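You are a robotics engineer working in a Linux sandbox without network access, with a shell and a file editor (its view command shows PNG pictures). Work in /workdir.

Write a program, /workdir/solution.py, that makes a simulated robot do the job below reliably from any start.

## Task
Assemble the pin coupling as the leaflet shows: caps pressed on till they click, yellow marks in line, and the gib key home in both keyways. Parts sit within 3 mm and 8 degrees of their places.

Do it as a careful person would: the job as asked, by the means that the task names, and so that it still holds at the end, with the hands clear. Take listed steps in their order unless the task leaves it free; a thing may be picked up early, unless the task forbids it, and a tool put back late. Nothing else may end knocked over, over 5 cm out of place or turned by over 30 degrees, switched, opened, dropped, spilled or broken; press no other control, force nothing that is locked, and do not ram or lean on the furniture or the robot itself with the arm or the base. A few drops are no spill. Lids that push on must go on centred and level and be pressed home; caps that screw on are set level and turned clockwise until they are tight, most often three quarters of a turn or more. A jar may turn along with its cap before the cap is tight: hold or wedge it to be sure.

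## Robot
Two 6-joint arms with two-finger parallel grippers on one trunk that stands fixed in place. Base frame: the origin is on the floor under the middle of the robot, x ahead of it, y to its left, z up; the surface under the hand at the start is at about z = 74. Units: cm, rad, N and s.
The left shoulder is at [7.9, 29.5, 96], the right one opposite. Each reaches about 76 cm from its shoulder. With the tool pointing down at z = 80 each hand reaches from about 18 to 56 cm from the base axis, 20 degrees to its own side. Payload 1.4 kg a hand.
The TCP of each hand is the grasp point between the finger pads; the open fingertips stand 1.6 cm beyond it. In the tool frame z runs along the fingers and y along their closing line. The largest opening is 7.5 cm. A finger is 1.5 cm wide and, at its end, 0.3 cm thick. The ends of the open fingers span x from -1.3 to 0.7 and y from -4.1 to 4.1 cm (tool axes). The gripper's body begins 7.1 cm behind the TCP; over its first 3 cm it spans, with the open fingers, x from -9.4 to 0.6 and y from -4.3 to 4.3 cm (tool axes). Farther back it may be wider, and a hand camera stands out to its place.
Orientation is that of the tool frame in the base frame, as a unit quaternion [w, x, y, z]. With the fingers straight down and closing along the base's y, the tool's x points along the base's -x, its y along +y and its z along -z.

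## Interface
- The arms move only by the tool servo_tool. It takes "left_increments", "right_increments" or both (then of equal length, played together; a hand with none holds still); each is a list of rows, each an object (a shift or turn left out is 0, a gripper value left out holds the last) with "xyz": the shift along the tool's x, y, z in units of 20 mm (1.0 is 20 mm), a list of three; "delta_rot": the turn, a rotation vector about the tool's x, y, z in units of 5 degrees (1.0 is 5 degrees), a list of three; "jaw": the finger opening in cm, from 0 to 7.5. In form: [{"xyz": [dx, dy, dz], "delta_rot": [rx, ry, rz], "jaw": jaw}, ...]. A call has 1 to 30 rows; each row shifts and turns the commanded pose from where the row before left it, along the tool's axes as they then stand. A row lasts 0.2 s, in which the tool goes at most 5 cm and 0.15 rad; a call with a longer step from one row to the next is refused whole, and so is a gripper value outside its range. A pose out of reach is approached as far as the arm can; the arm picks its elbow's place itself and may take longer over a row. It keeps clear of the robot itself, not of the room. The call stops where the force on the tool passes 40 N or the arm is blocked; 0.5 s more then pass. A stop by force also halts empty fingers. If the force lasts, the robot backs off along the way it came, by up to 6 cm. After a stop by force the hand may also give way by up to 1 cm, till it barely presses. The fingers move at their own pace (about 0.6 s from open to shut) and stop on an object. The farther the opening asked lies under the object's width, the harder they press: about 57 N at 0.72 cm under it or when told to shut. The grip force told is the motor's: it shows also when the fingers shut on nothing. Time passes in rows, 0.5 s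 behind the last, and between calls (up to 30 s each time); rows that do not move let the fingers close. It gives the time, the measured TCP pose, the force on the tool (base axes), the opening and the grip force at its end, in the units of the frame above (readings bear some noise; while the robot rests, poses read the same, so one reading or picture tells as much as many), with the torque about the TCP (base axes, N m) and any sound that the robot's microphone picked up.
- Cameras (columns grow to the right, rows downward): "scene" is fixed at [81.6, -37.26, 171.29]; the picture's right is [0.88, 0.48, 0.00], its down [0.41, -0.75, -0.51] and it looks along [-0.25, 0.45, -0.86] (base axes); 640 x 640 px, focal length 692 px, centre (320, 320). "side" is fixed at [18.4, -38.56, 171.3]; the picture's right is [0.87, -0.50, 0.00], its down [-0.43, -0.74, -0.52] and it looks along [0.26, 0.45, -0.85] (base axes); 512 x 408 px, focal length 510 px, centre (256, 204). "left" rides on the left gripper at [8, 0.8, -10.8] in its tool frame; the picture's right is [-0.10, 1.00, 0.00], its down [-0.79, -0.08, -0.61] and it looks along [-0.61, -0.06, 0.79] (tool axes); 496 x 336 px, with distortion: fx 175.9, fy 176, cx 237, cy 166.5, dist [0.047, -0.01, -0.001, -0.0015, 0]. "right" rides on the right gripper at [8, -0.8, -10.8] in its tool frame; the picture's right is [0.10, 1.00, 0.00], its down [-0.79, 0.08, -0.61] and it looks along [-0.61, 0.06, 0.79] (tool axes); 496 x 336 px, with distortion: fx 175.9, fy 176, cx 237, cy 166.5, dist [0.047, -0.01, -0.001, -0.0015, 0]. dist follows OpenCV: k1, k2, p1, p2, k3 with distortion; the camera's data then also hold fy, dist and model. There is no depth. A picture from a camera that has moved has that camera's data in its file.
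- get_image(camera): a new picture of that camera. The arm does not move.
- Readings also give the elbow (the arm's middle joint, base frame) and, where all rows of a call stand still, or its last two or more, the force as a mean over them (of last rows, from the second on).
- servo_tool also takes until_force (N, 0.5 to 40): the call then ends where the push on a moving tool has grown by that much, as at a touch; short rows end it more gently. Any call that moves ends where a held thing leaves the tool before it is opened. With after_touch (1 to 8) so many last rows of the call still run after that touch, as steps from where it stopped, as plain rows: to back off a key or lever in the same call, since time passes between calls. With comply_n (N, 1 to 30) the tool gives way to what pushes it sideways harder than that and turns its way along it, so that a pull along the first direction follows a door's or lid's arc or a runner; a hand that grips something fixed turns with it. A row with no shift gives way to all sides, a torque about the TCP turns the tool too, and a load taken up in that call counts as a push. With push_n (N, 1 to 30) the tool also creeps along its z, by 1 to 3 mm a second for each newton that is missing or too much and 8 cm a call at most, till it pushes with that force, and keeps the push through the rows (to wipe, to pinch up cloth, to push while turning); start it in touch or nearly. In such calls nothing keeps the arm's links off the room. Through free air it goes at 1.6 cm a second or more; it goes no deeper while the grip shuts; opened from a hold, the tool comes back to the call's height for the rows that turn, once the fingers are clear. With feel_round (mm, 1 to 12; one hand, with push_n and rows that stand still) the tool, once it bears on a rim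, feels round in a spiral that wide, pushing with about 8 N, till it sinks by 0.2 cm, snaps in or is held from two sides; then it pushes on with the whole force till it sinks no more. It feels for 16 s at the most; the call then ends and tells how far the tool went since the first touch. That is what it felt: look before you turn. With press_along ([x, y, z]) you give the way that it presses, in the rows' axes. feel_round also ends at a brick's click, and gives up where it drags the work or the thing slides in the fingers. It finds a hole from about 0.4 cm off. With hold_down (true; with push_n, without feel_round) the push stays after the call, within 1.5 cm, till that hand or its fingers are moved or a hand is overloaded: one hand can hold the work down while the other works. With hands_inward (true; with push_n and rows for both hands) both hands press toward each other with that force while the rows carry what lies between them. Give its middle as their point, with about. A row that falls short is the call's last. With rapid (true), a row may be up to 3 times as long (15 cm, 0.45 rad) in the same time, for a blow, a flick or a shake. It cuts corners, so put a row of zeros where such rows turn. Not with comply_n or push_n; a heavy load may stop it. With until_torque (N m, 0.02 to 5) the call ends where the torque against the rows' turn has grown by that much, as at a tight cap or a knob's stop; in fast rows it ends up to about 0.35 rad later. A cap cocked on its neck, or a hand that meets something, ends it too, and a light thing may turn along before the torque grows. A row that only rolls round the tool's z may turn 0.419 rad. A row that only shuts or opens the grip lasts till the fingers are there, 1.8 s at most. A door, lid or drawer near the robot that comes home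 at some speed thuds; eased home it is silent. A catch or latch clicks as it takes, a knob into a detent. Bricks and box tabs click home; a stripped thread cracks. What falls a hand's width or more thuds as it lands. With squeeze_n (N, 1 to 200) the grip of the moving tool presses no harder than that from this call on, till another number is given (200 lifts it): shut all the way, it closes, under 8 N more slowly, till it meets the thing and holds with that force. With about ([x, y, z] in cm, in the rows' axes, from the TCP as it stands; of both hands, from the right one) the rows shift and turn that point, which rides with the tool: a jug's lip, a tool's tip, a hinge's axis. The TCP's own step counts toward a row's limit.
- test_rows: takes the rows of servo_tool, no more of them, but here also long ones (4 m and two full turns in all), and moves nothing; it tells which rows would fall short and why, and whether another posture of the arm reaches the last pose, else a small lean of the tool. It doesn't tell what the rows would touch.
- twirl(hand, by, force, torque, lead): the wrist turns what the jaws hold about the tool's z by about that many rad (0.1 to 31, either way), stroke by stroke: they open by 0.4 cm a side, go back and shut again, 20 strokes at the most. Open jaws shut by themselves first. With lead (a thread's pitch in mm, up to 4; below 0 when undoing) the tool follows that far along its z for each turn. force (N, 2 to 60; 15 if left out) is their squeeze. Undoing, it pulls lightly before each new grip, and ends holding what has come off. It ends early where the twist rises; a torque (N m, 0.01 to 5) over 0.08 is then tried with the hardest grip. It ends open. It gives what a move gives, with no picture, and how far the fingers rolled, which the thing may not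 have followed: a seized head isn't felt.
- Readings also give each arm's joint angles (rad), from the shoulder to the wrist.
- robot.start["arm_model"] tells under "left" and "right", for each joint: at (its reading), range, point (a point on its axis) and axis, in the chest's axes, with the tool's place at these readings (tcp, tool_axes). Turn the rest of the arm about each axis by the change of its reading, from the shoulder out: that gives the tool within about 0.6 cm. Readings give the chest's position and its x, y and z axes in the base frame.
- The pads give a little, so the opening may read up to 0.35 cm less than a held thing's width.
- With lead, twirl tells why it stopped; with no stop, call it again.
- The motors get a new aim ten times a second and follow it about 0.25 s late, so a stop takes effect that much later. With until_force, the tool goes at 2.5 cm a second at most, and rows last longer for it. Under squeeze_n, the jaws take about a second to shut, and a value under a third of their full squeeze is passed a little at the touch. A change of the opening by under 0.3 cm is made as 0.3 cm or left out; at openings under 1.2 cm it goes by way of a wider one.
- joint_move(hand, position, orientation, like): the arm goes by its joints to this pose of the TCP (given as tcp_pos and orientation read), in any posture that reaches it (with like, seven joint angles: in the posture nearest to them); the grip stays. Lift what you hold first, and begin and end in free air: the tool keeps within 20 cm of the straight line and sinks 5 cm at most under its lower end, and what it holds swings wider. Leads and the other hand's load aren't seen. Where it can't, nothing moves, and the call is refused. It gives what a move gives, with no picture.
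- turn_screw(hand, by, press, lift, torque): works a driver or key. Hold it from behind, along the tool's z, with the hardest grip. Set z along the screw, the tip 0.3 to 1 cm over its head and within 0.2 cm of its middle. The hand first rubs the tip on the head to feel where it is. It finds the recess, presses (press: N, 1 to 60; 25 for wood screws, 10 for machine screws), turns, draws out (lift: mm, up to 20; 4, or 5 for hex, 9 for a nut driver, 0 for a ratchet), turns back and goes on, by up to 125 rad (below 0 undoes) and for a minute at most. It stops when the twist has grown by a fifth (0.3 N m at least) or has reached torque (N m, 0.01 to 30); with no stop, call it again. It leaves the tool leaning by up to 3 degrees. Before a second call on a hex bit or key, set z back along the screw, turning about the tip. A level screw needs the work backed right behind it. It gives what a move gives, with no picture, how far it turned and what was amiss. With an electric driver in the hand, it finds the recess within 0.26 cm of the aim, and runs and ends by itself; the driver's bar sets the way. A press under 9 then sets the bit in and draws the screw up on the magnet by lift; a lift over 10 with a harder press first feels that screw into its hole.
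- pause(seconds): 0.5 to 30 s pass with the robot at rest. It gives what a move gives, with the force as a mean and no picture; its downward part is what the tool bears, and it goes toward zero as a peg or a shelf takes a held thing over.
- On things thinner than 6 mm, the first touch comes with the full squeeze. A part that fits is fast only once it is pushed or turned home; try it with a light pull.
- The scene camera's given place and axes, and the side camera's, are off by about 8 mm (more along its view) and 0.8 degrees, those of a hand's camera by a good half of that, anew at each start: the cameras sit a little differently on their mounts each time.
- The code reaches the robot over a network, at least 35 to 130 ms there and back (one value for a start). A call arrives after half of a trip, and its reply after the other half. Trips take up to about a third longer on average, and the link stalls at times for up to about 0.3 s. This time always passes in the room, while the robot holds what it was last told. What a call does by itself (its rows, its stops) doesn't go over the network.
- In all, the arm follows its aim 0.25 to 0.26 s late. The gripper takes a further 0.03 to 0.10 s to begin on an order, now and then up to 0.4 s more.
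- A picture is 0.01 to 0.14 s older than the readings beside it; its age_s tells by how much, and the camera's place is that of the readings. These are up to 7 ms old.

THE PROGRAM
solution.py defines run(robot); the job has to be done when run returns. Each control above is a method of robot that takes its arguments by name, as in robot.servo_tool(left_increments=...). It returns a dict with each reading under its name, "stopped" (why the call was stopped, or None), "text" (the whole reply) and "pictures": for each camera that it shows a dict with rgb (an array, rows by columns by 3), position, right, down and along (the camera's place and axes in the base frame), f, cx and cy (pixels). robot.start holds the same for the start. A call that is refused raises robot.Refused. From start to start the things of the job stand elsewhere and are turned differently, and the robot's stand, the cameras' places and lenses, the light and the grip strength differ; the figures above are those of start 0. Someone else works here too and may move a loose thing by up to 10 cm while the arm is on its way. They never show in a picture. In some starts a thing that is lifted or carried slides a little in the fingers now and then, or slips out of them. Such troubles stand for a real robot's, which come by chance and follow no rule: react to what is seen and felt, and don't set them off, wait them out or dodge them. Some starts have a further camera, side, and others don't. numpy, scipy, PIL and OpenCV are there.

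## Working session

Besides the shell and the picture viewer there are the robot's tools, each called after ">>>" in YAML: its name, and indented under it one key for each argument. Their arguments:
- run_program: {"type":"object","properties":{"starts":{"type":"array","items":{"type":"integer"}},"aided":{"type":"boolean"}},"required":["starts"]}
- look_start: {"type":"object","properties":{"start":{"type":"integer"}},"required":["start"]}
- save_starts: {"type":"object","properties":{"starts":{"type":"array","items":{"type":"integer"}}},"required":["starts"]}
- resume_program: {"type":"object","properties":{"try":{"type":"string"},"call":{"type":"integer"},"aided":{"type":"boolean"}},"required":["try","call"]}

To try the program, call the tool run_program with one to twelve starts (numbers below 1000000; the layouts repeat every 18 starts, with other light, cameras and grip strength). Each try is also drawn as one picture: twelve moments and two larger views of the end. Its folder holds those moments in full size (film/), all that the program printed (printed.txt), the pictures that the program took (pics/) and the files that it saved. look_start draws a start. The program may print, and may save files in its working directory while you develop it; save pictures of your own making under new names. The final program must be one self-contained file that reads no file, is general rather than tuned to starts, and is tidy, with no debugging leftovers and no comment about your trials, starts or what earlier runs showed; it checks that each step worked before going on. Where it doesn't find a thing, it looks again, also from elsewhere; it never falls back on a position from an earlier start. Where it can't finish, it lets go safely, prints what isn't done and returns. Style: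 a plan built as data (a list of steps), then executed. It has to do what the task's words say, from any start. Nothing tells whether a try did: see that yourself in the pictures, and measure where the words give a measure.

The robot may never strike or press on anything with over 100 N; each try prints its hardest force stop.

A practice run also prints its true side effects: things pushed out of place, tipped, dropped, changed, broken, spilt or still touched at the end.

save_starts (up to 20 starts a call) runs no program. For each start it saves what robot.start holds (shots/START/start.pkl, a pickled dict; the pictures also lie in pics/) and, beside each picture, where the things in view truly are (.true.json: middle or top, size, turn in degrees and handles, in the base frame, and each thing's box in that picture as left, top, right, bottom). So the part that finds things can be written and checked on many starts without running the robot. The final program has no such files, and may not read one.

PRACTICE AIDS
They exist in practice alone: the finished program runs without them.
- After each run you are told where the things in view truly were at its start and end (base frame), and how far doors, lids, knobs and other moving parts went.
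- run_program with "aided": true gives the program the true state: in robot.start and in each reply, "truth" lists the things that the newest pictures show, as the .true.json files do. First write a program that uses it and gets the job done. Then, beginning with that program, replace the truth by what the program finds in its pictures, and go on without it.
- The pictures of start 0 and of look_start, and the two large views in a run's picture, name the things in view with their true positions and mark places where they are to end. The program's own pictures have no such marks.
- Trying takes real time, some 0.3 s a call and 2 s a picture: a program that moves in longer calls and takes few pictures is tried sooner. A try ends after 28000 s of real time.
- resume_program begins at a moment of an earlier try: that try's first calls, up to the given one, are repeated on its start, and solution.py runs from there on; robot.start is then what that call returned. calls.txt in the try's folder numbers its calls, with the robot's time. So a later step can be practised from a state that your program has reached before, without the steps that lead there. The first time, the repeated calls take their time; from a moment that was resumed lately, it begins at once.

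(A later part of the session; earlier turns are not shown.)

```bash
cd /workdir && cat p/74_room.py p/80_motion.py p/84_lookout.py
```

```text
# ---------------------------------------------------------------- room to move in

STAND = Shape(block((-20, 16.5), (-44, 44), (0, 86)), block((-20, 11), (-36, 36), (0, 130)))
ARM_GAP = 5.0       # between the balls of the two arms
TRAVEL_GAP = 1.5    # round a travelling hand
SAFE_HEIGHT = TABLE + 8.5     # over all loose things, wherever they may be
CARES = (1.0, 0.5, 0.1)       # shares of the usual room round the hand and its joints, to be tried in turn


class Room:
    """What the hands have to keep clear of, as it stands now."""

    def __init__(self, scene, but=None, care=1.0):
        placed = [(STAND, pose())] + [(thing.kind.shape, thing.T) for thing in scene.things
                                      if thing is not but and thing.state != "held"]
        self.shapes = [(shape, inv(T)) for shape, T in placed]
        self.middles = np.array([carry(T, shape.middle) for shape, T in placed])
        self.radii = np.array([shape.radius for shape, _ in placed])
        self.right_end, self.left_end = scene.ends
        self.need = care * hand_skin()[:, 4]

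    def gap(self, points, need):
        """The least room to spare, up to 3 cm, round points that each need some."""
        _, y, z = points.T
        gap = min(3.0, (np.minimum(z - TABLE, np.minimum(self.left_end - y, y - self.right_end)) - need).min())
        near = cdist(self.middles, points) < self.radii[:, None] + need + gap
        for i in np.flatnonzero(near.any(1)):
            shape, back = self.shapes[i]
            gap = min(gap, (shape.distance(carry(back, points[near[i]])) - (need + 0 * y)[near[i]]).min())
        return gap

    def hand_gap(self, T, width):
        return self.gap(carry(T, hand_points(width)), self.need)


def hand_points(width):
    return hand_skin()[:, :3] + np.outer(hand_skin()[:, 3] * width / 2, Y)


def balls_gap(ours, theirs):
    return min((cdist(a[:, :3], b[:, :3]) - a[:, 3:] - b[:, 3]).min() for a, b in zip(ours, theirs))


def balls_at(hand, *poses):
    return np.concatenate([hand.balls(angles_of(hand.side, T)) for T in poses], axis=1)


def straight(side, start, end, step):
    """The joint angles along a straight move."""
    shift, spin = end[:3, 3] - start[:3, 3], turn_of(start[:3, :3].T @ end[:3, :3])
    n = max(1, math.ceil(norm(shift) / step), math.ceil(norm(spin) / 0.1))
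    return [angles_of(side, pose(start[:3, 3] + s * shift, start[:3, :3] @ turn(s * spin))) for s in np.arange(1, n + 1) / n]


def raised(hand, T, height):
    """A pose lifted to at least that height, and drawn toward the shoulder as far as it then has to be."""
    inward = unit((root_of(hand.side) - T[:3, 3]) * (1, 1, 0))
    for back in (0, 1, 2, 4, 7, 11, -3, -6) if height > T[2, 3] else ():
        lifted = shifted(T, (height - T[2, 3]) * Z + back * inward)
        if hand.leeway_at(angles_of(hand.side, lifted)) > 0.02:
            return lifted
    return raised(hand, T, height - 2) if height > T[2, 3] else T


def paced(side, corners):
    """A way through joint angles, its corners rounded and cut into rows that start and end gently."""
    corners = [q for a, b in zip(corners, corners[1:]) for q in np.linspace(a, b, 4)[:-1]] + [corners[-1]]
    for _ in range(2):
        corners = [corners[0]] + [a + s * (b - a) for a, b in zip(corners, corners[1:]) for s in (0.25, 0.75)] + [corners[-1]]
    poses = [chain(side, q)[0] for q in corners]
    steps = [twist_of(inv(a) @ b) for a, b in zip(poses, poses[1:])]
    gone = np.cumsum([0] + [max(norm(d[:3]) / 3.6, norm(d[3:]) / 0.12) + 1e-6 for d in steps])
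    pace = np.cumsum([0.5] + [1] * max(0, math.ceil(gone[-1] - 1.4)) + [0.6, 0.3])
    return list(np.array([np.interp(pace * gone[-1] / pace[-1], gone, q) for q in np.transpose(corners)]).T)


def parks_of(side):
    """Poses in which a hand waits, ever farther out of the other's way."""
    return [pose(root_of(side) + reach * spun(rad(swing * side))[:3, 0] + 3 * Z, attitude(rad(swing * side), rad(tilt)))
            for reach, swing, tilt in ((27, 6, 10), (21, 15, 0), (22, 35, 0), (22, 60, 0))]


def detours(hand, goal):
    """Ever longer lists of joint angles by which a hand may go to a pose."""
    held = carry(hand.held.local, hand.held.kind.shape.corners) if hand.held else np.zeros((0, 3))
    below = [(np.vstack([held, PAD_END * Z]) @ -T[2, :3]).max() for T in (hand.T, goal)]
    far, top = norm((goal - hand.T)[:2, 3]) > 5, max(hand.T[2, 3], goal[2, 3])

    def ends(height):
        return [angles_of(hand.side, raised(hand, T, max(height, far * (SAFE_HEIGHT + hang)))) for T, hang in zip((hand.T, goal), below)]

    for height in (0, top + 2, top + 5, top + 9, top + 14):
        yield ends(height)
    first, last = ends(top + 5)
    for park in parks_of(hand.side)[:2]:
        yield [first, angles_of(hand.side, park), last]
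    for aside in np.random.default_rng(0).normal(0, (0.5, 0.4, 0.4, 0.4, 0.1, 0.4), (16, 6)):
        if hand.leeway_at((first + last) / 2 + aside) > 0.05:
            yield [first, (first + last) / 2 + aside, last]


def find_way(room, hand, other, goal, width, care=1.0):
    """Rows of joint angles that take a hand to a pose clear of everything, or None."""
    balls, start, end = other.balls(), hand.true_q, angles_of(hand.side, goal)

    def room_at(q):
        T = chain(hand.side, q)[0]
        gap = room.hand_gap(T, width)
        if hand.held:
            gap = min(gap, room.gap(carry(T @ hand.held.local, hand.held.kind.shape.skin), 0.0))
        return gap, T[:3, 3]

    ends, apart = [room_at(start), room_at(end)], min(ARM_GAP, balls_gap(hand.balls(), balls)) - 1.5 + care

    def is_clear(q):
        if balls_gap(hand.balls(q), balls) < apart:
            return False
        gap, p = room_at(q)
        return gap > min([care * TRAVEL_GAP] + [there - 0.3 + care * (0.2 + 0.15 * norm(p - end)) for there, end in ends])

    for vias in detours(hand, goal) if is_clear(end) else ():
        way = paced(hand.side, [start, *vias, end])
        if all(is_clear(q) for a, b in zip([start] + way, way) for q in ((a + b) / 2, b)):
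            return way
    return None


# ---------------------------------------------------------------- moving

TAKE_UP = rad(0.03)       # a joint's play is taken up for a move longer than this
LEAST_TURN = rad(1.2)     # the wrist's friction swallows a smaller turn
STIFFNESS = 13.0          # N for each cm that the hand is pushed up from its aim
TOUCH_FORCE = 8.0


class Trouble(Exception):
    """A step didn't go as it should."""


class GiveUp(Exception):
    """A step can't be done."""


def rows_through(poses):
    """The rows of servo_tool that lead from the first of some poses through the others."""
    rows = []
    for a, b in zip(poses, poses[1:]):
        step = twist_of(inv(a) @ b)
        n = math.ceil(max(norm(step[:3]) / 4.8, norm(step[3:]) / 0.145, 0.1))
        rows += [{"xyz": (turn(-i * step[3:] / n) @ step[:3] / n / 2).tolist(),
                  "delta_rot": (np.degrees(step[3:]) / n / 5).tolist()} for i in range(n)]
    return rows


def trailing(behind, way, most):
    """How far something that follows the joints loosely is behind them after they have gone a way."""
    for step in np.diff(way, axis=0):
        behind = np.clip(behind + step, -most, most)
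    return behind


def steadied(hand, T, point):
    """A tool pose with the hand's present turn if that is too near to mend; a point in its frame keeps its place."""
    R = hand.T[:3, :3]
    return T if norm(turn_of(R.T @ T[:3, :3])) > LEAST_TURN else pose(carry(T, point) - R @ point, R)


class Motion:
    """Moves the hands to true poses, making up for the arms' errors, play and friction."""

    def __init__(self, robot, scene):
        self.robot, self.scene, self.clicks = robot, scene, 0

    def other(self, hand):
        return next(other for other in self.scene.hands.values() if other is not hand)

    def call(self, hand, rows, **options):
        """Plays some rows and takes in the readings. Returns whether it went unstopped."""
        before = hand.q
        try:
            reply = self.robot.servo_tool(**{hand.name + "_increments": rows}, **options)
        except self.robot.Refused as refusal:
            raise Trouble(f"a move was refused: {refusal}") from None
        for each in self.scene.hands.values():
            each.read(reply)
        self.clicks += any(sound in str(reply.get("heard")) for sound in ("snap", "click"))
        hand.play = trailing(hand.play, [before, hand.q], PLAY)
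        hand.lag = np.where(abs(hand.q - before) > TAKE_UP, np.sign(hand.q - before) * LAG, hand.lag)
        hand.stir(hand.q - before, 3 if reply["stopped"] or "push_n" in options else 1)
        if hand.held and not hand.grips(hand.hold):
            self.scene.lose(hand.held)
            name, hand.held = hand.held.kind.name, None
            raise Trouble(f"the {name} left the fingers")
        return not reply["stopped"]

    def play(self, hand, way, jaw=None, **options):
        """Takes a hand through true joint angles. Returns whether it got there."""
        q, (play, lag), first = hand.true_q, (hand.play, hand.lag), (hand.play, hand.lag)
        readings, aims = [hand.q], [hand.q + lag]
        for target in way:
            sense = np.sign(target - q)
            q, play, lag = np.where(abs(target - q) > TAKE_UP, (target, sense * PLAY, sense * LAG), (q, play, lag))
            readings.append(hand.reading_for(target) + play)
            aims.append(readings[-1] + lag)
        rows = rows_through([chain(hand.side, aim)[0] for aim in aims])
        if jaw is not None:
            rows[0]["jaw"] = float(min(jaw, 7.5))
        if not all(self.call(hand, rows[at:at + 30], **options) for at in range(0, len(rows), 30)):
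            return False
        hand.play, hand.lag = trailing(first[0], readings[:-1] + [hand.q], PLAY), trailing(first[1], aims, LAG)
        self.scene.belief.stamp += 1
        return norm((chain(hand.side, way[-1])[0] - hand.T)[:3, 3]) < 1.5

    def jaw(self, hand, width, **options):
        self.call(hand, [{"jaw": float(min(width, 7.5))}], **options)

    def line(self, hand, *poses, step=1.0, partly=False, **options):
        """Goes straight from pose to pose; if partly, no farther than the arm reaches."""
        way = [q for a, b in zip((hand.T, *poses), poses) for q in straight(hand.side, a, b, step)]
        least = min(-0.08, hand.leeway_at(hand.true_q) - 0.02)
        within = list(takewhile(lambda q: hand.leeway_at(q) > least, way))
        if len(within) < len(way) and not partly:
            raise Trouble(f"the {hand.name} hand can't reach that far")
        return bool(within) and self.play(hand, within, **options)

    def lower(self, hand, T, force, step=0.3, up=Z):
        """Goes level to over a pose and then down to it, unless it touches something first."""
        return self.line(hand, shifted(T, up * (up @ (hand.T - T)[:3, 3])), T, step=step, until_force=force)

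    def rise(self, hand, free, height, up=Z):
        """Draws the hand straight up until it is free, and on to a height; a load on it swallows part of a lift."""
        clear, goal = shifted(hand.T, free * up), hover_of(hand, hand.T, height)
        for _ in range(3):
            self.line(hand, *[clear] * bool(hand.T[2, 3] < clear[2, 3]), goal, step=0.7, partly=True)
            if hand.T[2, 3] > goal[2, 3] - 0.5:
                return

    def press(self, hand, force, up, **options):
        """Pushes down with a force and takes the load off again."""
        self.call(hand, [{"xyz": [0, 0, 0]}] * 5, push_n=force, press_along=(-up @ hand.T[:3, :3]).tolist(), **options)
        load = (hand.force - hand.idle) @ up
        if load > 4:
            self.line(hand, shifted(hand.T, (load - 2) / STIFFNESS * up))

    def travel(self, hand, T, then=None, jaw=None):
        """Goes to a pose by a clear way. The other hand makes room there, and at the pose that comes then."""
        other, needed = self.other(hand), balls_at(hand, T, T if then is None else then)
        for attempt, care in enumerate((1.0, 1.0, 0.5, 0.1)):
            if attempt or balls_gap(other.balls(), needed) < ARM_GAP:
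                if not self.park(other, needed, 5.0 * attempt) or attempt > 2:
                    self.park(hand)
                    self.park(other, needed, 5.0 * attempt)
            way = find_way(Room(self.scene), hand, other, T, max(hand.width, jaw or 0), care)
            if way and self.play(hand, way, jaw):
                return
            needed = np.concatenate([needed, hand.balls()], axis=1)
        raise Trouble(f"no way for the {hand.name} hand")

    def park(self, hand, needed=None, spare=0.0):
        """Draws a hand back, so far that the balls that the other arm needs are free, if it can with some to spare."""
        room = Room(self.scene)
        parks = [(math.inf if needed is None else balls_gap(balls_at(hand, T), needed) - ARM_GAP, T)
                 for T in parks_of(hand.side) if room.hand_gap(T, hand.width) > 1]
        for care, (gap, T) in product(CARES, sorted(parks, key=lambda park: max(spare - park[0], 0))):
            if gap > 0 and norm((hand.T - T)[:3, 3]) < 2:
                return True
            way = gap > 0 and find_way(room, hand, self.other(hand), T, hand.width, care)
            if way:
                return self.play(hand, way)
        return False

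    def park_both(self):
        """Returns whether both hands are drawn back."""
        left, right = self.scene.hands.values()
        return (self.park(left) & self.park(right)) or (self.park(left) & self.park(right))


# ---------------------------------------------------------------- looking round

SURVEY = ((0, 0), (10, 18), (8, 40), (-8, 40), (-10, 20), (-24, 18))     # from the lower half, to each hand's own side
WIDE = ((50, 27), (42, 30), (60, 25), (35, 34), (70, 24))     # a camera's dip in degrees and its distance
CLOSE = ((50, 16), (40, 18), (60, 17), (45, 21), (72, 18), (60, 23), (32, 24))
CAMERA_DIP = rad(52.4)     # of a hand's camera with the fingers straight down
SURE_RATE = 0.55
LEAST_EXPOSURE = 0.4     # of a part in a picture that is to tell whether it is there


def way_of(bearing, dip):
    return np.array([math.cos(bearing) * math.cos(dip), math.sin(bearing) * math.cos(dip), -math.sin(dip)])


def looking_at(hand, point, bearing, dip, distance, over, aside):
    """The tool's pose whose camera sees a point along a bearing and dip, that far off the line to the fingers."""
    R = attitude(bearing + aside, CAMERA_DIP + over - dip)
    return pose(point - distance * way_of(bearing, dip) - R @ hand.camera.local[:3, 3], R)


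def viewpoint(room, hand, point, bearing, ways):
    """A free pose from which a hand's camera sees a point along a bearing, or None."""
    for aside, (dip, distance) in product(np.radians([0, 30, -30]), ways):
        T = looking_at(hand, point, bearing, rad(dip), distance, rad(20), aside)
        if hand.leeway_at(angles_of(hand.side, T)) > 0.08 and room.hand_gap(T, 7.5) > 2:
            return T
    return None


class Lookout:
    """Takes the cameras to where they see what is needed."""

    def __init__(self, scene, motion):
        self.scene, self.motion = scene, motion
        self.fixed = [name for name in scene.cameras if name not in scene.hands]

    def first_look(self):
        pictures = self.scene.robot.start["pictures"]
        views = [self.scene.picture(name, pictures[name]) for name in self.fixed + list(self.scene.hands) if name in pictures]
        Search(self.scene, views).find([BASE, UPPER], 2, 9)

    def go(self, hand, T):
        """Takes an empty hand to a viewpoint. Returns whether it got there."""
        if T is None or hand.held:
            return False
        try:
            self.motion.travel(hand, T, jaw=7.5)
        except Trouble:
            return False
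        return True

    @contextmanager
    def album(self):
        """A list for pictures that are kept for a while."""
        kept = []
        try:
            yield kept
        finally:
            for view in kept:
                self.scene.belief.drop(view.frame)

    def search(self, stops, swing=0.0):
        """Looks at some points, each with a hand, and brings the scene up to date."""
        scene = self.scene
        with self.album() as kept:
            kept += [scene.look(name, keep=True) for name in scene.hands if scene.lost]
            scene.lost.clear()
            for hand, point in stops:
                if self.go(hand, viewpoint(Room(scene), hand, point, azimuth(point - root_of(hand.side)) + swing, WIDE)):
                    kept.append(scene.look(hand.name, *scene.near(point, 15), keep=True))
            self.motion.park_both()
            Search(scene, [scene.look(name, *scene.things) for name in self.fixed] + kept).find_all()

    def survey(self, swing=0.0):
        x, y = self.scene.all(BASE)[0].T[:2, 3] if self.scene.all(BASE) else (50, 0)
        self.search([(hand, np.array([x + dx, y + dy * hand.side, TABLE + 2]))
                     for hand in self.scene.hands.values() for dx, dy in SURVEY], swing)

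    def seek_lost(self):
        if self.scene.lost:
            self.search(list(product(self.scene.hands.values(), self.scene.lost)))

    def confirm(self, hand, thing, doubt=0.0):
        """Looks at a part that a hand has come to, and at what stands round it; all may be off by some doubt."""
        scene = self.scene
        near = [other for other in scene.near(thing.middle, 9) if other.state == "loose"]
        for other in near + scene.racks_under(thing):
            if not other.parent:
                other.loosen(level_spread(other.T, doubt, (20 if other.kind is KEY else 4) * doubt, 0, 0.1 * doubt))
        view = scene.look(hand.name, thing, *near)
        rate = view.seen[thing].rate if thing in view.seen else 0.0
        shows = thing.kind.shape.exposure(thing.T, view.eye, scene.placed(thing)) > LEAST_EXPOSURE
        if shows and (not rate or (rate < SURE_RATE and Search(scene, [view], thing).worth()[0] < GOOD_MERIT)):
            scene.lose(thing)
            raise Trouble(f"the {thing.kind.name} isn't where it was")
        return view

    def circle(self, thing, point, *bearings):
        """Brings a camera close to a point of a part again and again, along bearings as new as can be. Yields its hand."""
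        room, others, taken, places = Room(self.scene), self.scene.placed(thing), list(bearings), []
        for bearing in np.radians(np.arange(0, 360, 30)):
            ways = sorted(CLOSE, key=lambda way: -round(4 * thing.kind.shape.exposure(thing.T, point - way[1] * way_of(bearing, rad(way[0])), others)))
            poses = [(hand, viewpoint(room, hand, point, bearing, ways)) for hand in self.scene.hands.values()]
            places += [(hand, bearing, T, thing.kind.shape.exposure(thing.T, (T @ hand.camera.local)[:3, 3], others))
                       for hand, T in poses if T is not None]

        def worth(place):
            hand, bearing, T, exposure = place
            return exposure * (0.2 + min([1.8] + [abs(wrap(bearing - other)) for other in taken])) - 0.01 * norm((T - hand.T)[:3, 3])

        while places:
            places.sort(key=worth)
            hand, bearing, T, _ = places.pop()
            if self.go(hand, T):
                taken.append(bearing)
                yield hand

    def inspect(self, thing):
        """Looks closely at a part from three sides and finds anew what it is and how it rests."""
        scene, point = self.scene, thing.middle
        with self.album() as kept:
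            kept += [scene.look(hand.name, keep=True) for hand in islice(self.circle(thing, point), 3)]
            if kept:
                scene.forget(thing)
                kinds = [kind for kind in scene.lacks(PARTS) if kind.colour == thing.kind.colour]
                thing = Search(scene, kept).explain(kept[0], kept[0].pixels(point), kinds)
        if not thing:
            scene.empty.append(point)
            scene.lost.append(point)
            raise Trouble("a close look shows no part there")
        thing.checked = True

    def find_keyway(self, shaft):
        """Looks at a standing shaft from several sides until its keyway shows clearly."""
        scores = np.zeros(len(TURNS))
        for hand in islice(self.circle(shaft, carry(shaft.T, (0, 0, 5.5))), 5):
            view = self.confirm(hand, shaft, 0.5)
            scores += keyway_scores(view, shaft, self.scene.blockers(view, SHAFT.shape, shaft.T, shaft))
            if scores.max() > scores[abs(wrap(TURNS - TURNS[scores.argmax()])) > rad(25)].max() + 6:
                break
        off = wrap(TURNS[scores.argmax()] - azimuth(shaft.T[:3, 0]))
        if not shaft.turn_known or abs(off) > rad(12):
            shaft.rebase(spun(off))
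            shaft.loosen(spread_of(0, 0, 0, 0, 0, 5))
        shaft.turn_known = True

    def watch(self, hand, tool, then):
        """Brings the other hand's camera to where it sees the held part from another side, with the tool at a pose."""
        other, room, part = self.motion.other(hand), Room(self.scene), hand.held
        P, balls = tool @ part.local, balls_at(hand, hand.T, tool, then)
        point = carry(P, part.kind.shape.middle)
        ray = unit(point - (tool @ hand.camera.local)[:3, 3])
        blockers = [(hand.shape, tool), (arm_shape(hand.side, angles_of(hand.side, tool)), pose())] + self.scene.placed(part)

        def worth(eye):
            return part.kind.shape.exposure(P, eye, blockers) * (1.05 - (unit(point - eye) @ ray) ** 2)

        ways = [(worth(point - 22 * way_of(bearing, dip)), bearing, dip)
                for bearing in np.radians(np.arange(0, 360, 15)) for dip in np.radians([20, 32, 45, 60])]
        options = sorted([(score / distance, bearing, dip, distance) for score, bearing, dip in ways
                          for distance in (17, 20, 24, 29, 35)], reverse=True)
        eye, (right, down, along) = other.camera.T[:3, 3], carry(inv(other.camera.T), point)
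        blockers.append((other.shape, other.T))
        present = (abs(right) < along and -0.7 * along < down < 0.2 * along) * worth(eye) / norm(point - eye)
        for score, bearing, dip, distance in options:
            if 0.7 * score <= present:
                return
            for over, aside in np.radians([(12, 35), (12, -35), (24, 0), (24, 25), (24, -25), (0, 42), (0, -42)]):
                T = looking_at(other, point, bearing, dip, distance, over, aside)
                if (other.leeway_at(angles_of(other.side, T)) > 0.08 and balls_gap(balls_at(other, T), balls) > ARM_GAP + 1
                        and fingertips(T) > SAFE_HEIGHT - 1 and room.hand_gap(T, other.width) > TRAVEL_GAP):
                    way = find_way(room, other, hand, T, other.width)
                    if way:
                        self.motion.play(other, way)
                        return
                    break
```

```bash
cd /workdir && cat p/72_search.py
```

```text
# ---------------------------------------------------------------- finding things

NOTHING = 0.0, None, None, None
SNUG = spread_of(0.1, 0.1, 0.1, 1, 1, 1)
LEAST_FILL = 0.2
TURNS = np.radians(np.arange(0, 360, 4))
GRID = np.stack(np.meshgrid(np.arange(10, 110), np.arange(-90, 90), TABLE, indexing="ij"), -1)[:, :, 0]


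def best_match(plan, inner, outer, yaws):
    """How well and where on a map of the GRID one box stands out from a larger one; each has a middle x and half sizes."""
    x, y = np.mgrid[-30:31, -30:31].astype(np.float32)
    found = []
    for yaw in np.radians(yaws):
        u, v = x * math.cos(yaw) + y * math.sin(yaw), y * math.cos(yaw) - x * math.sin(yaw)
        under, around = (ramp(length - abs(u - at), -0.5, 0.5) * ramp(width - abs(v), -0.5, 0.5) for at, length, width in (inner, outer))
        around -= under
        match = cv2.filter2D(plan, -1, under / under.sum() - around / around.sum(), borderType=cv2.BORDER_CONSTANT)
        found.append((match.max(), pose(GRID[np.unravel_index(match.argmax(), match.shape)], turn(yaw * Z))))
    return max(found, key=first)


def resting(kind, middle, tilt, yaw, ground):
    """The pose of a thing at rest on the ground with its middle over that point."""
    R = turn(yaw * Z) @ turn(tilt * Y)
    return pose(np.r_[(middle - R @ kind.shape.middle)[:2], ground - (kind.shape.corners @ R[2]).min()], R)


def is_upright(T):
    return T[2, 2] > math.cos(rad(28))


def lies_flat(kind, T):
    return min(abs(deg(angle_between(T[:3, 2], Z)) - abs(tilt)) for tilt in kind.rests) < 0.6


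def rarity(kind, T):
    """The merit by which a pose has to be better than an upright one to be taken instead."""
    return 0.06 * (T[2, 2] < 0.99) + 0.1 * (not lies_flat(kind, T))


@dataclass(eq=False)
class Seat:
    """A place for a part: a pose in a parent frame."""
    parent: Frame
    local: np.ndarray
    rims: tuple = ()       # how high over its place the part is at each rim that it passes on its way in
    bite: float = 0.0      # and when it has caught, so that it may be pressed
    force: float = 0.0     # with which it has to be pressed home
    clicks: bool = False
    lean: float = 0.0      # by which the part has room to lean in it

    @property
    def T(self):
        return self.parent.T @ self.local if self.parent else self.local

    @property
    def depth(self):
        return max(self.rims, default=0.0)

    def over(self, height):
        return self.T @ pose(height * Z) if self.rims else shifted(self.T, height * Z)

    def turned(self, angle):
        return replace(self, local=self.local @ spun(angle))

    def leant(self, share=1.0):
        """The place of a part that leans back by a share of its room. Leaning forward, the key is hard to grip."""
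        pivot = pose(self.depth / 2 * Z)
        return replace(self, local=self.local @ pivot @ pose(R=turn(share * self.lean * X)) @ inv(pivot))

    def leanings(self):
        return [self.leant(share) for share in ((1, 0, -1) if self.lean else (0,))]

    def heights(self):
        """The places of a part that has stuck on its way in."""
        return [replace(self, local=self.local @ pose(height * Z), rims=(max(self.depth - height, 0.0),))
                for height in np.arange(0.4, self.depth + 0.1, 0.2)]


def sockets_for(scene, kind, but=None):
    """The free places in the racks where such a part can stand."""
    seats = [Seat(rack, pose((x, 0, z)), (depth,), depth - 0.3, lean=rad(leans[kind.name]))
             for rack in scene.all(*RACKS) for x, z, depth, leans in rack.kind.sockets if kind.name in leans]
    return [seat for seat in seats if set(scene.near(carry(seat.T, kind.shape.middle), 1.5)) <= {but}]


def keyway_scores(view, shaft, blockers):
    """For each of the TURNS of a shaft that was fitted in a picture, how much of its keyway then shows."""
    T = view.shown(view.seen[shaft])
    T = T @ spun(-azimuth(T[:3, 0]))
    plain, scores = view.outline(PLAIN_SHAFT, T, blockers, 0.7), np.zeros(len(TURNS))
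    top = plain.points[:, 2] > 6.1
    for i, angle in enumerate(TURNS if top.sum() >= 8 else ()):
        line = view.outline(KEYWAY, T @ spun(angle), blockers, 0.8)
        if len(line.uv):
            own = ((cdist(line.uv, plain.uv) > 1.5) | (abs(line.normals @ plain.normals.T) < 0.8)).all(1)
            scores[i] = 0.8 * (view.support(line) - 0.25) @ (own * np.where(line.points[:, 2] > 6.19, 1, 0.1))
        rim, gap = view.support(plain)[top], unit(plain.points[top, :2]) @ spun(angle)[:2, 1] > 0.955
        scores[i] += 0.7 * (rim.mean() - rim[gap]).sum()
    return scores


class Volume:
    """The space round a point over some ground: how surely pictures show a part's colour there, and the room that it has."""

    def __init__(self, search, kind, point, ground):
        self.kind, self.point, self.ground, self.step = kind, point, ground, 0.07 * (1 + kind.shape.radius)
        self.corner = np.r_[point[:2] - 22 * self.step, ground - 0.3]
        grid = self.corner + self.step * np.moveaxis(np.mgrid[:45, :45, :24], 0, -1)
        self.votes = search.votes(kind, grid.reshape(-1, 45, 3)).reshape(grid.shape[:3])
        self.gaps = search.gaps(grid.reshape(-1, 3)).reshape(grid.shape[:3])
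        self.points = np.vstack([kind.shape.skin, kind.shape.core[:len(kind.shape.skin)]]) - kind.shape.middle

    def fill(self, middles, turns, leaning=False):
        """How well the part fills what the pictures show, up to 1, for some places of its middle and turns."""
        at = np.moveaxis(middles[:, None] + self.points @ turns.transpose(0, 2, 1) - self.corner, -1, 0) / self.step
        gap = map_coordinates(self.gaps, at, order=1, cval=4).min(1)
        return map_coordinates(self.votes, at, order=1, cval=-1).mean(1) - np.maximum(-0.1 - gap, 0) - leaning * np.maximum(gap, 0)

    def placed(self, rows):
        """The middles and turns for rows of x, y, tilt and yaw."""
        turns = Rotation.from_euler("yz", rows[:, 2:], degrees=True).as_matrix()
        return np.c_[rows[:, :2], self.ground + ((self.kind.shape.middle - self.kind.shape.corners) @ turns[:, 2].T).max(0)], turns

    def climb(self, start, spread, tries):
        """The row about a start that fills best."""
        rng, fine = np.random.default_rng(0), np.minimum(spread, (0.5, 0.5, 12, 25))
        rows = start + rng.normal(size=(tries, 4)) * spread
        for share in (0.6, 0.35, 0.2, 0.1, 0):
            best = rows[np.argsort(-self.fill(*self.placed(rows), spread[2] > 0))[:12]]
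            rows = np.vstack([best, np.repeat(best, 12, 0) + share * fine * rng.normal(size=(144, 4))])
        return best[0]

    def poses(self):
        """The best poses for each way to rest or to lean, with either end ahead."""
        radius = self.kind.shape.radius
        for tilt, leaning in product(self.kind.rests, (0, 1) if self.gaps[11:-11, 11:-11, 3:].min() < 0.5 else (0,)):
            wide, turning = 0.4 * radius + 0.2, bool(tilt % 180 or leaning)
            rows = [self.climb(np.r_[self.point[:2], tilt, 0], (wide, wide, 20 * leaning, 180 * turning), 1200)]
            if tilt % 180 and not self.kind.two_way:
                other_end = np.r_[rows[0][:2], math.copysign(180, tilt) - rows[0][2] if leaning else tilt, rows[0][3] + 180]
                rows.append(self.climb(other_end, (0.4, 0.4, 8 * leaning, 8), 200))
            for middle, R in zip(*self.placed(np.array(rows))):
                yield pose(middle - R @ self.kind.shape.middle, R)


class Search:
    """Finds what is missing from the scene in some pictures. A thing that is in question counts as missing."""

    def __init__(self, scene, views, in_question=None):
        self.scene, self.views, self.thing, self.masks = scene, views, in_question, {}

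    @property
    def known(self):
        return [thing for thing in self.scene.things if thing is not self.thing]

    def blockers(self, view, kind, T):
        return self.scene.blockers(view, kind.shape, T, self.thing)

    def gaps(self, points):
        """How far each of some points is from the known things; the leaflet counts as a little larger."""
        middle = points.mean(0)
        reach = norm(points - middle, axis=1).max() + 4
        return np.min([np.full(len(points), 4.0)] + [thing.kind.shape.distance(carry(inv(thing.T), points)) - 1.5 * (thing.kind is LEAFLET)
                      for thing in self.known if norm(thing.middle - middle) < thing.kind.shape.radius + reach], axis=0)

    def can_rest(self, kind, T):
        """Whether such a thing at T keeps out of the known things, and has one to lean on if it leans."""
        return -0.3 < self.gaps(carry(T, kind.shape.core)).min() < (math.inf if lies_flat(kind, T) else 0.9)

    def cover(self, view, things, robot=False):
        """The mask of some things, and of the robot."""
        key = view, robot, self.scene.belief.stamp, *things
        if key not in self.masks:
            placed = [(thing.kind.shape, thing.T) for thing in things] + view.robot_shapes() * robot
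            self.masks = dict(list(self.masks.items())[-60:] + [(key, view.paint(placed, 2) * np.int16(ONE))])
        return self.masks[key]

    def unexplained(self, view, uv):
        """How surely some pixels show something that isn't known yet."""
        return view.read(view.colours["any"], uv) * (1 - view.read(self.cover(view, self.scene.things, True), uv))

    def alike(self, view, kind):
        """The mask of the known things on which a kind's colour shows."""
        return self.cover(view, [thing for thing in self.known if kind.colour in thing.kind.shows])

    def votes(self, kind, points):
        """How surely the nearest pictures show an unknown thing of a kind's colour at some rows of points, from -1 to 1."""
        middle, votes = points.mean((0, 1)), 0.0
        views = sorted((view for view in self.views if view.shows(view.pixels(middle))), key=lambda view: -view.scale(middle))[:6]
        for view in views:
            uv, reach = view.pixels(points), norm(points - middle, axis=2).max()
            vote = (2 * view.read(view.colours[kind.colour], uv) - 1) * (1 - view.read(self.alike(view, kind), uv)) * view.shows(uv)
            behind = view.read(self.cover(view, self.known, True), uv) * vote != 0
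            vote[behind] *= view.sees(points[behind], [(shape, T) for shape, T in self.scene.placed(self.thing) + view.robot_shapes()
                                                       if shape.may_hide(T, view.eye, middle, reach)])
            votes += vote * view.scale(middle) / sum(view.scale(middle) for view in views)
        return votes

    def spots(self, view, colour, covers, thinnest, thickest):
        """The middles of patches of a colour, beside some things, whose half widths lie in a range."""
        mask = (view.colours[colour] - self.cover(view, covers, True) > ONE / 2).astype(np.uint8)
        _, labels, stats, _ = cv2.connectedComponentsWithStats(1 - mask, connectivity=4)
        depth = cv2.distanceTransform(mask | (stats[labels, 4] < 300), cv2.DIST_L2, 5)
        depth = cv2.GaussianBlur(depth, (0, 0), 0.8)
        uv = np.argwhere((depth >= cv2.dilate(depth, np.ones((7, 7)))) & (depth > 1))[:, ::-1]
        found, around = [], np.linspace(0, 2 * math.pi, 24, endpoint=False)
        for u, v in sorted(uv, key=lambda at: -depth[at[1], at[0]]):
            p = view.on_plane((u, v), TABLE + 1)[0]
            half = depth[v, u] / view.scale(p)
            rim = (u, v) + (2 * depth[v, u] + 3) * np.c_[np.cos(around), np.sin(around)]
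            if (15 < p[0] < 90 and abs(p[1]) < 70 and thinnest < half < thickest
                    and view.read(view.colours[colour], rim).min() < 0.3
                    and all(math.hypot(u - a, v - b) > 2.5 * depth[b, a] for a, b in found)):
                found.append((u, v))
                yield np.array([u, v], float), half

    def merit(self, view, kind, T, fit=None):
        """How well a picture bears out such a thing at T, from about 0 to 2, and how much that counts."""
        shape, shown = kind.shape, view.shown(fit) if fit else T
        blockers = self.blockers(view, kind, T)
        line = view.outline(shape, T, blockers, 2.0, shown)
        core = view.pixels(carry(shown, shape.core[view.sees(carry(T, shape.core), blockers)]))
        if len(line.uv) < 8 or len(core) < 15:
            return 0.0, 0.0
        share = {name: view.read(colour, core).mean() for name, colour in view.colours.items()}
        fill = ramp(share["any"], 0.1, 0.7) * ramp(share[kind.colour], 0.05, 0.35)
        hull = cv2.convexHull(view.pixels(carry(shown, shape.corners)).astype(np.float32))[:, 0]
        rim = np.vstack([hull + s * (np.roll(hull, 1, 0) - hull) for s in (0.17, 0.5, 0.83)])
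        lengths = np.tile(norm(np.roll(hull, 1, 0) - hull, axis=1), 3)
        out = np.tile(unit(hull - np.roll(hull, 1, 0))[:, ::-1] * (1, -1), (3, 1))
        halo = self.unexplained(view, rim + 3 * out) @ lengths / lengths.sum()
        if kind.colour == "grey":
            warmth, around = (view.read(view.colours["warmth"], uv) for uv in (core, rim + 4 * out))
            warmer = ramp(np.median(warmth) - max(np.percentile(around, 35), -0.04), 0.04, 0.13)
            fill = max(fill, warmer * ramp(share["any"] - share["grey"], 0.5, 0.1)) * ramp(3 * share["red"] + share["tan"], 0.7, 0.3)
        edges = view.agreement(line, blur=0.6) / shape.contrast
        merit = edges + fill * (1 - view.read(self.alike(view, kind), core).mean() * ramp(edges, 0.42, 0.2)) - halo
        if kind.mark and view.sees(carry(T, [kind.mark]), blockers)[0]:
            merit += 0.5 * (view.read(view.colours["tan"], view.pixels(carry(shown, kind.mark) + np.c_[disc(0.3, 0.3), np.zeros(5)])).max() - 1)
        for z, up, holed in kind.ends:
            face = np.c_[np.vstack([disc(0.15, 0.15), 0.55 * unit(disc(1.5, 1)[[0, 1, 2, 3, 5, 6, 7, 8]])]), np.full(13, z)]
            wide = up * unit(carry(inv(shown), view.eye) - z * Z)[2] * view.scale(T[:3, 3])
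            if wide > 2 and view.sees(carry(T, face), blockers).all():
                middle, ring = np.split(view.read(view.tones, view.pixels(carry(shown, face)))[:, 0], [5])
                merit -= 0.4 * ramp(wide, 2, 5) * abs(ramp(1 - middle.mean() / np.median(ring), 0.1, 0.35) - holed)
        return merit, line.share ** 2 * min(view.scale(T[:3, 3]) / 6, 2) ** 2

    def joint_merit(self, kind, T):
        """The mean merit of a pose in all pictures."""
        merits = []
        for view in self.views:
            line = view.outline(kind.shape, T, self.blockers(view, kind, T), 2.5)
            at = view.sweep(T, line, spread_of(0.12, 0.12, 0.12, 0, 0, 0))[0] if len(line.uv) >= 8 else None
            merits.append((0.0, 0.0) if at is None else self.merit(view, kind, at))
        merits, weights = np.array(merits).T
        return merits @ weights / (weights.sum() + 0.03)

    def fitted(self, kind, T, spread, source=None):
        """The mean merit of a thing fitted near T in each picture, and its pose in the best picture with that picture.
        If T was found in one of them, the other cameras may be off from that one."""
        found = [(0.03, 0.0, T, None)]
        for view in self.views:
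            apart = 2 * spread_in(inv(T) @ source.frame.T, source.frame.doubt(view.frame)) if source else 0
            fit = view.fit(kind.shape, T, spread + apart, self.blockers(view, kind, T))
            if fit:
                merit, weight = self.merit(view, kind, fit.T, fit)
                found.append((weight, merit, fit.T, view))
        weights, merits = np.array([entry[:2] for entry in found]).T
        return merits @ weights / weights.sum(), *found[np.argmax(weights * merits)][2:]

    def guesses(self, view, kind, uv, tilt):
        """The poses of such a thing, resting at a tilt, whose edges suit a spot best."""
        ranked, height = [], carry(resting(kind, np.zeros(3), rad(tilt), 0, 0), kind.shape.middle)[2]
        for ground in self.scene.grounds(view, uv, height) if kind.holds else [TABLE]:
            for yaw in np.radians(np.arange(0, 360, 10 if kind.mark else 20) if tilt % 180 or kind.mark else [0]):
                T = resting(kind, view.on_plane(uv, ground + height)[0], rad(tilt), yaw, ground)
                line = view.outline(kind.shape, T, self.blockers(view, kind, T), 3.0)
                if len(line.uv) >= 6:
                    T, score = view.sweep(T, line, level_spread(T, 0.25 * kind.shape.radius + 0.2, 0))
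                    ranked.append((score * line.share ** 0.3, T))
        fits = [view.fit(kind.shape, T, level_spread(T, 0.4, 6), self.blockers(view, kind, T))
                for _, T in sorted(ranked, key=first)[-8 if kind.mark else -3:]]
        rated = [(self.merit(view, kind, fit.T, fit)[0], fit.T) for fit in fits if fit and self.can_rest(kind, fit.T)]
        return [T for merit, T in rated if merit > max([DOUBTFUL_MERIT] + [other - 0.2 for other, _ in rated])]

    def standing(self, view, kind, uv):
        """The upright pose for a spot that all pictures bear out best: their merit, the kind, the pose and the picture."""
        return max([(self.fitted(kind, T, SNUG, view)[0], kind, T, view) for T in self.guesses(view, kind, uv, 0)],
                   key=first, default=NOTHING)

    def anyhow(self, view, kind, uv, rivals):
        """A list of the same for a part that may also lie or lean, with some rival poses and their pictures."""
        rays = {ground: np.array([view.on_plane(uv + disc(2, 2), ground + height) for height in (0.2, 0.5, 0.9, 1.4)])
                for ground in self.scene.grounds(view, uv, 0.6)}
        volumes = [Volume(self, kind, ray.mean((0, 1)), ground) for ground, ray in rays.items() if np.max(self.votes(kind, ray)) > LEAST_FILL]

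        def fill(T):
            return max(volume.fill(carry(T, [kind.shape.middle]), T[None, :3, :3])[0] for volume in volumes)

        poses = [T for volume in volumes for T in volume.poses() if self.can_rest(kind, T) and fill(T) > LEAST_FILL]
        if not poses:
            return []
        fullest = max(poses, key=fill)
        middle, sources = carry(fullest, kind.shape.middle), sorted(self.views, key=lambda other: -self.merit(other, kind, fullest)[1])[:3]
        poses = [(T, sources[0]) for T in poses] + [(T, source) for source in sources for tilt in kind.rests if tilt
                                                    for T in self.guesses(source, kind, source.pixels(middle), tilt)]
        return [(self.fitted(kind, T, SNUG, source)[0] - rarity(kind, T) + min(fill(T) - fill(fullest), 0), kind, T, source)
                for T, source in rivals + [entry for entry in poses if fill(entry[0]) > fill(fullest) - 0.2]]

    def explain(self, view, uv, kinds):
        """Adds the thing that accounts best for a spot, if one does, and returns it. Unless that is sure, more is tried."""
        uprights = [kind for kind in kinds if 0 in kind.rests]
        best = merit, kind, T, _ = max([NOTHING] + [self.standing(view, kind, uv) for kind in uprights], key=first)
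        if DOUBTFUL_MERIT < merit < SURE_MERIT:
            for other in sorted((other for other in self.views if other is not view), key=lambda other: self.merit(other, kind, T)[1])[-2:]:
                best = max([best] + [self.standing(other, each, other.pixels(carry(T, kind.shape.middle))) for each in uprights], key=first)
        unsure = best[0] < SURE_MERIT or best[1] is CENTRING or self.scene.upset
        found = [entry for kind in kinds if unsure and not kind.mark for entry in self.anyhow(view, kind, uv, [best[2:]] * (kind is best[1]))]
        merit, kind, T, view = max(found + [best] * all(entry[1] is not best[1] for entry in found), key=first)
        if kind and merit > (LEAST_MERIT if is_upright(T) else DOUBTFUL_MERIT) and all(norm(carry(T, kind.shape.middle) - point) > 1.5 for point in self.scene.empty):
            thing = self.admit(kind, T, level_spread(T, 1.5, 6, *(() if lies_flat(kind, T) else (7, 0.25))), merit, view)
            thing.checked = not self.scene.upset and all(entry[2][2, 2] > 0.99 for entry in found if entry[0] > merit - 0.2)
            return thing
        return None

    def admit(self, kind, T, spread, merit, source=None):
        """Adds a thing. One that lies is held to where it was found, since its highlights would draw a loose fit aside."""
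        thing = self.scene.add(kind, T, spread)
        thing.merit = merit
        if not is_upright(T):
            found = level_spread(T, 1 / source.scale(thing.middle), 3, 2, 0.12)
            self.scene.belief.absorb(thing.rates_from(source.frame), np.linalg.inv(found), np.zeros(6))
        for view in sorted(self.views, key=lambda other: other is not source):
            self.scene.sight(view, thing, level_spread(T, 0.1, 6) if view is source else None)
        return thing

    def find(self, kinds, thinnest, thickest, colour="any"):
        """Looks for some kinds of things on the table or, by their colour, also on other things."""
        for view in self.views if self.scene.lacks(kinds) else ():
            def covers():
                return [thing for thing in self.scene.things if colour in ("any", *thing.kind.shows)]

            for uv, half in list(self.spots(view, colour, covers(), thinnest, thickest)):
                if self.scene.lacks(kinds) and view.read(self.cover(view, covers(), True), uv + disc(4, 1)).mean() < 0.8:
                    patch = uv + disc(math.ceil(half * view.scale(view.on_plane(uv, TABLE)[0])), 1)
                    self.explain(view, uv, [kind for kind in kinds if view.read(view.colours[kind.colour], patch).mean() > 0.25])

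    def find_table(self):
        """Finds the table's ends, and the leaflet as the place of its size where no picture shows the table."""
        bare = np.zeros(GRID.shape[:2], np.float32)
        for view in self.views:
            uv = view.pixels(GRID)
            bare = np.maximum(bare, view.shows(uv) * (1 - view.read(view.colours["any"], uv)))
        wide = GRID[0, (bare > 0.8).sum(0) > 12, 1]
        self.scene.ends, self.scene.bare = (wide.min() + 1, wide.max() - 1), GRID[bare > 0.8]
        match, T = best_match(-bare, (6, 6, 21.2), (4.5, 7.5, 24), range(-99, 100, 3))
        if match > 0.5:
            self.admit(LEAFLET, T, level_spread(T, 1.5, 2), SURE_MERIT)

    def wood_map(self):
        """For each point of the GRID, how surely the pictures show unknown wood just over it, from -1 to 1."""
        votes, weights = 0.0, 1.0
        for view in self.views:
            uv = view.pixels(GRID + 1.1 * Z)
            free = view.shows(uv) * (1 - view.read(self.cover(view, self.scene.things, True), uv))
            weight = free * (view.f[0] / norm(GRID - view.eye, axis=-1)) ** 2
            votes, weights = votes + weight * (2 * view.read(view.colours["tan"], uv) - 1), weights + weight
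        return (votes / weights).astype(np.float32)

    def find_racks(self):
        """Finds where the missing racks stand, and then which is which."""
        kinds, places = self.scene.lacks(RACKS), []
        for rack in self.scene.all(*kinds):
            self.scene.forget(rack)
        plan = self.wood_map()
        for _ in kinds:
            match, T = best_match(plan, (0, 9.5, 2.4), (0, 12.5, 4.0), range(0, 180, 3))
            plan[(abs(carry(inv(T), GRID)[..., :2]) < (10.5, 3.2)).all(-1)] = 0
            places += [T] * bool(match > 0.6)
        fits = [{kind: max((self.fitted(kind, T @ V, level_spread(T, 0.6, 3)) for V in (pose(), spun(math.pi))), key=first) for kind in kinds}
                for T in places]
        order = max(permutations(kinds, len(places)), key=lambda order: sum(fit[kind][0] for fit, kind in zip(fits, order)))
        for fit, kind in zip(fits, order):
            merit, T, view = fit[kind]
            if merit > GOOD_MERIT:
                self.admit(kind, T, level_spread(T, 0.6, 2), merit, view)

    def best_of(self, kind, places):
        return max([(self.joint_merit(kind, place.T), place) for place in places], key=first, default=(0.0, None))

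    def find_at(self, kind, choices):
        """Looks for parts of a kind, for one in each of some lists of places."""
        for merit, place in sorted((self.best_of(kind, places) for places in choices), key=first, reverse=True):
            spread = (0.25, 12, 2 + deg(place.lean) / 6, 0.03) if kind is KEY else (0.25, 3, 0.15, 0.03)
            if merit > DOUBTFUL_MERIT and self.scene.lacks([kind]):
                merit, T, view = self.fitted(kind, place.T, level_spread(place.T, *spread))
                if merit > GOOD_MERIT:
                    thing = self.admit(kind, T, level_spread(T, *spread), merit, view)
                    thing.depth, thing.checked = place.depth, True

    def find_in_racks(self, kind):
        sockets = [socket for socket in sockets_for(self.scene, kind) if not socket.lean or self.joint_merit(kind, socket.T) > 0.35]
        turns = TURNS[::4] if kind.keyed else [0]
        self.find_at(kind, [[place for angle in turns for place in socket.turned(angle).leanings()] for socket in sockets])

    def worth(self):
        """The mean merit in the pictures of the thing in question, and how much that counts."""
        thing = self.thing
        merits, weights = np.array([self.merit(view, thing.kind, thing.T, view.seen.get(thing)) for view in self.views]).T
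        return merits @ weights / (weights.sum() + 1e-6), weights.sum()

    def review(self, things):
        """Forgets those of some things that the pictures show not to be there."""
        for thing in things:
            merit, weight = Search(self.scene, self.views, thing).worth()
            if weight > 0.3 and merit < POOR_MERIT:
                self.scene.forget(thing)
            elif weight > 0.3:
                thing.merit = merit

    def find_all(self):
        self.review([thing for thing in self.scene.things if thing.state == "loose" or thing.kind in RACKS])
        for kind, seat in self.scene.begun:
            if self.scene.lacks([kind]) and not set(self.scene.near(carry(seat.T, kind.shape.middle), 2.5)) & set(self.scene.all(kind)):
                self.find_at(kind, [[seat] + seat.heights()])
        self.find([BASE, UPPER], 2, 9)
        if not self.scene.all(LEAFLET):
            self.find_table()
        self.find_racks()
        for kind in self.scene.lacks(PARTS):
            self.find_in_racks(kind)
        self.find([SHAFT, CENTRING, PIN, BUFFER, CAP, *self.scene.lacks([WASHER, KEY])], 0.2, 2)
        for kind in PARTS[1:]:
            self.find([kind], 0.25, 2, kind.colour)
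        for thing in [thing for thing in self.scene.things if thing.state == "loose" and thing.merit < FAIR_MERIT]:
            if not self.scene.lacks([thing.kind]):
                self.scene.forget(thing)
            else:
                self.review([thing])
```

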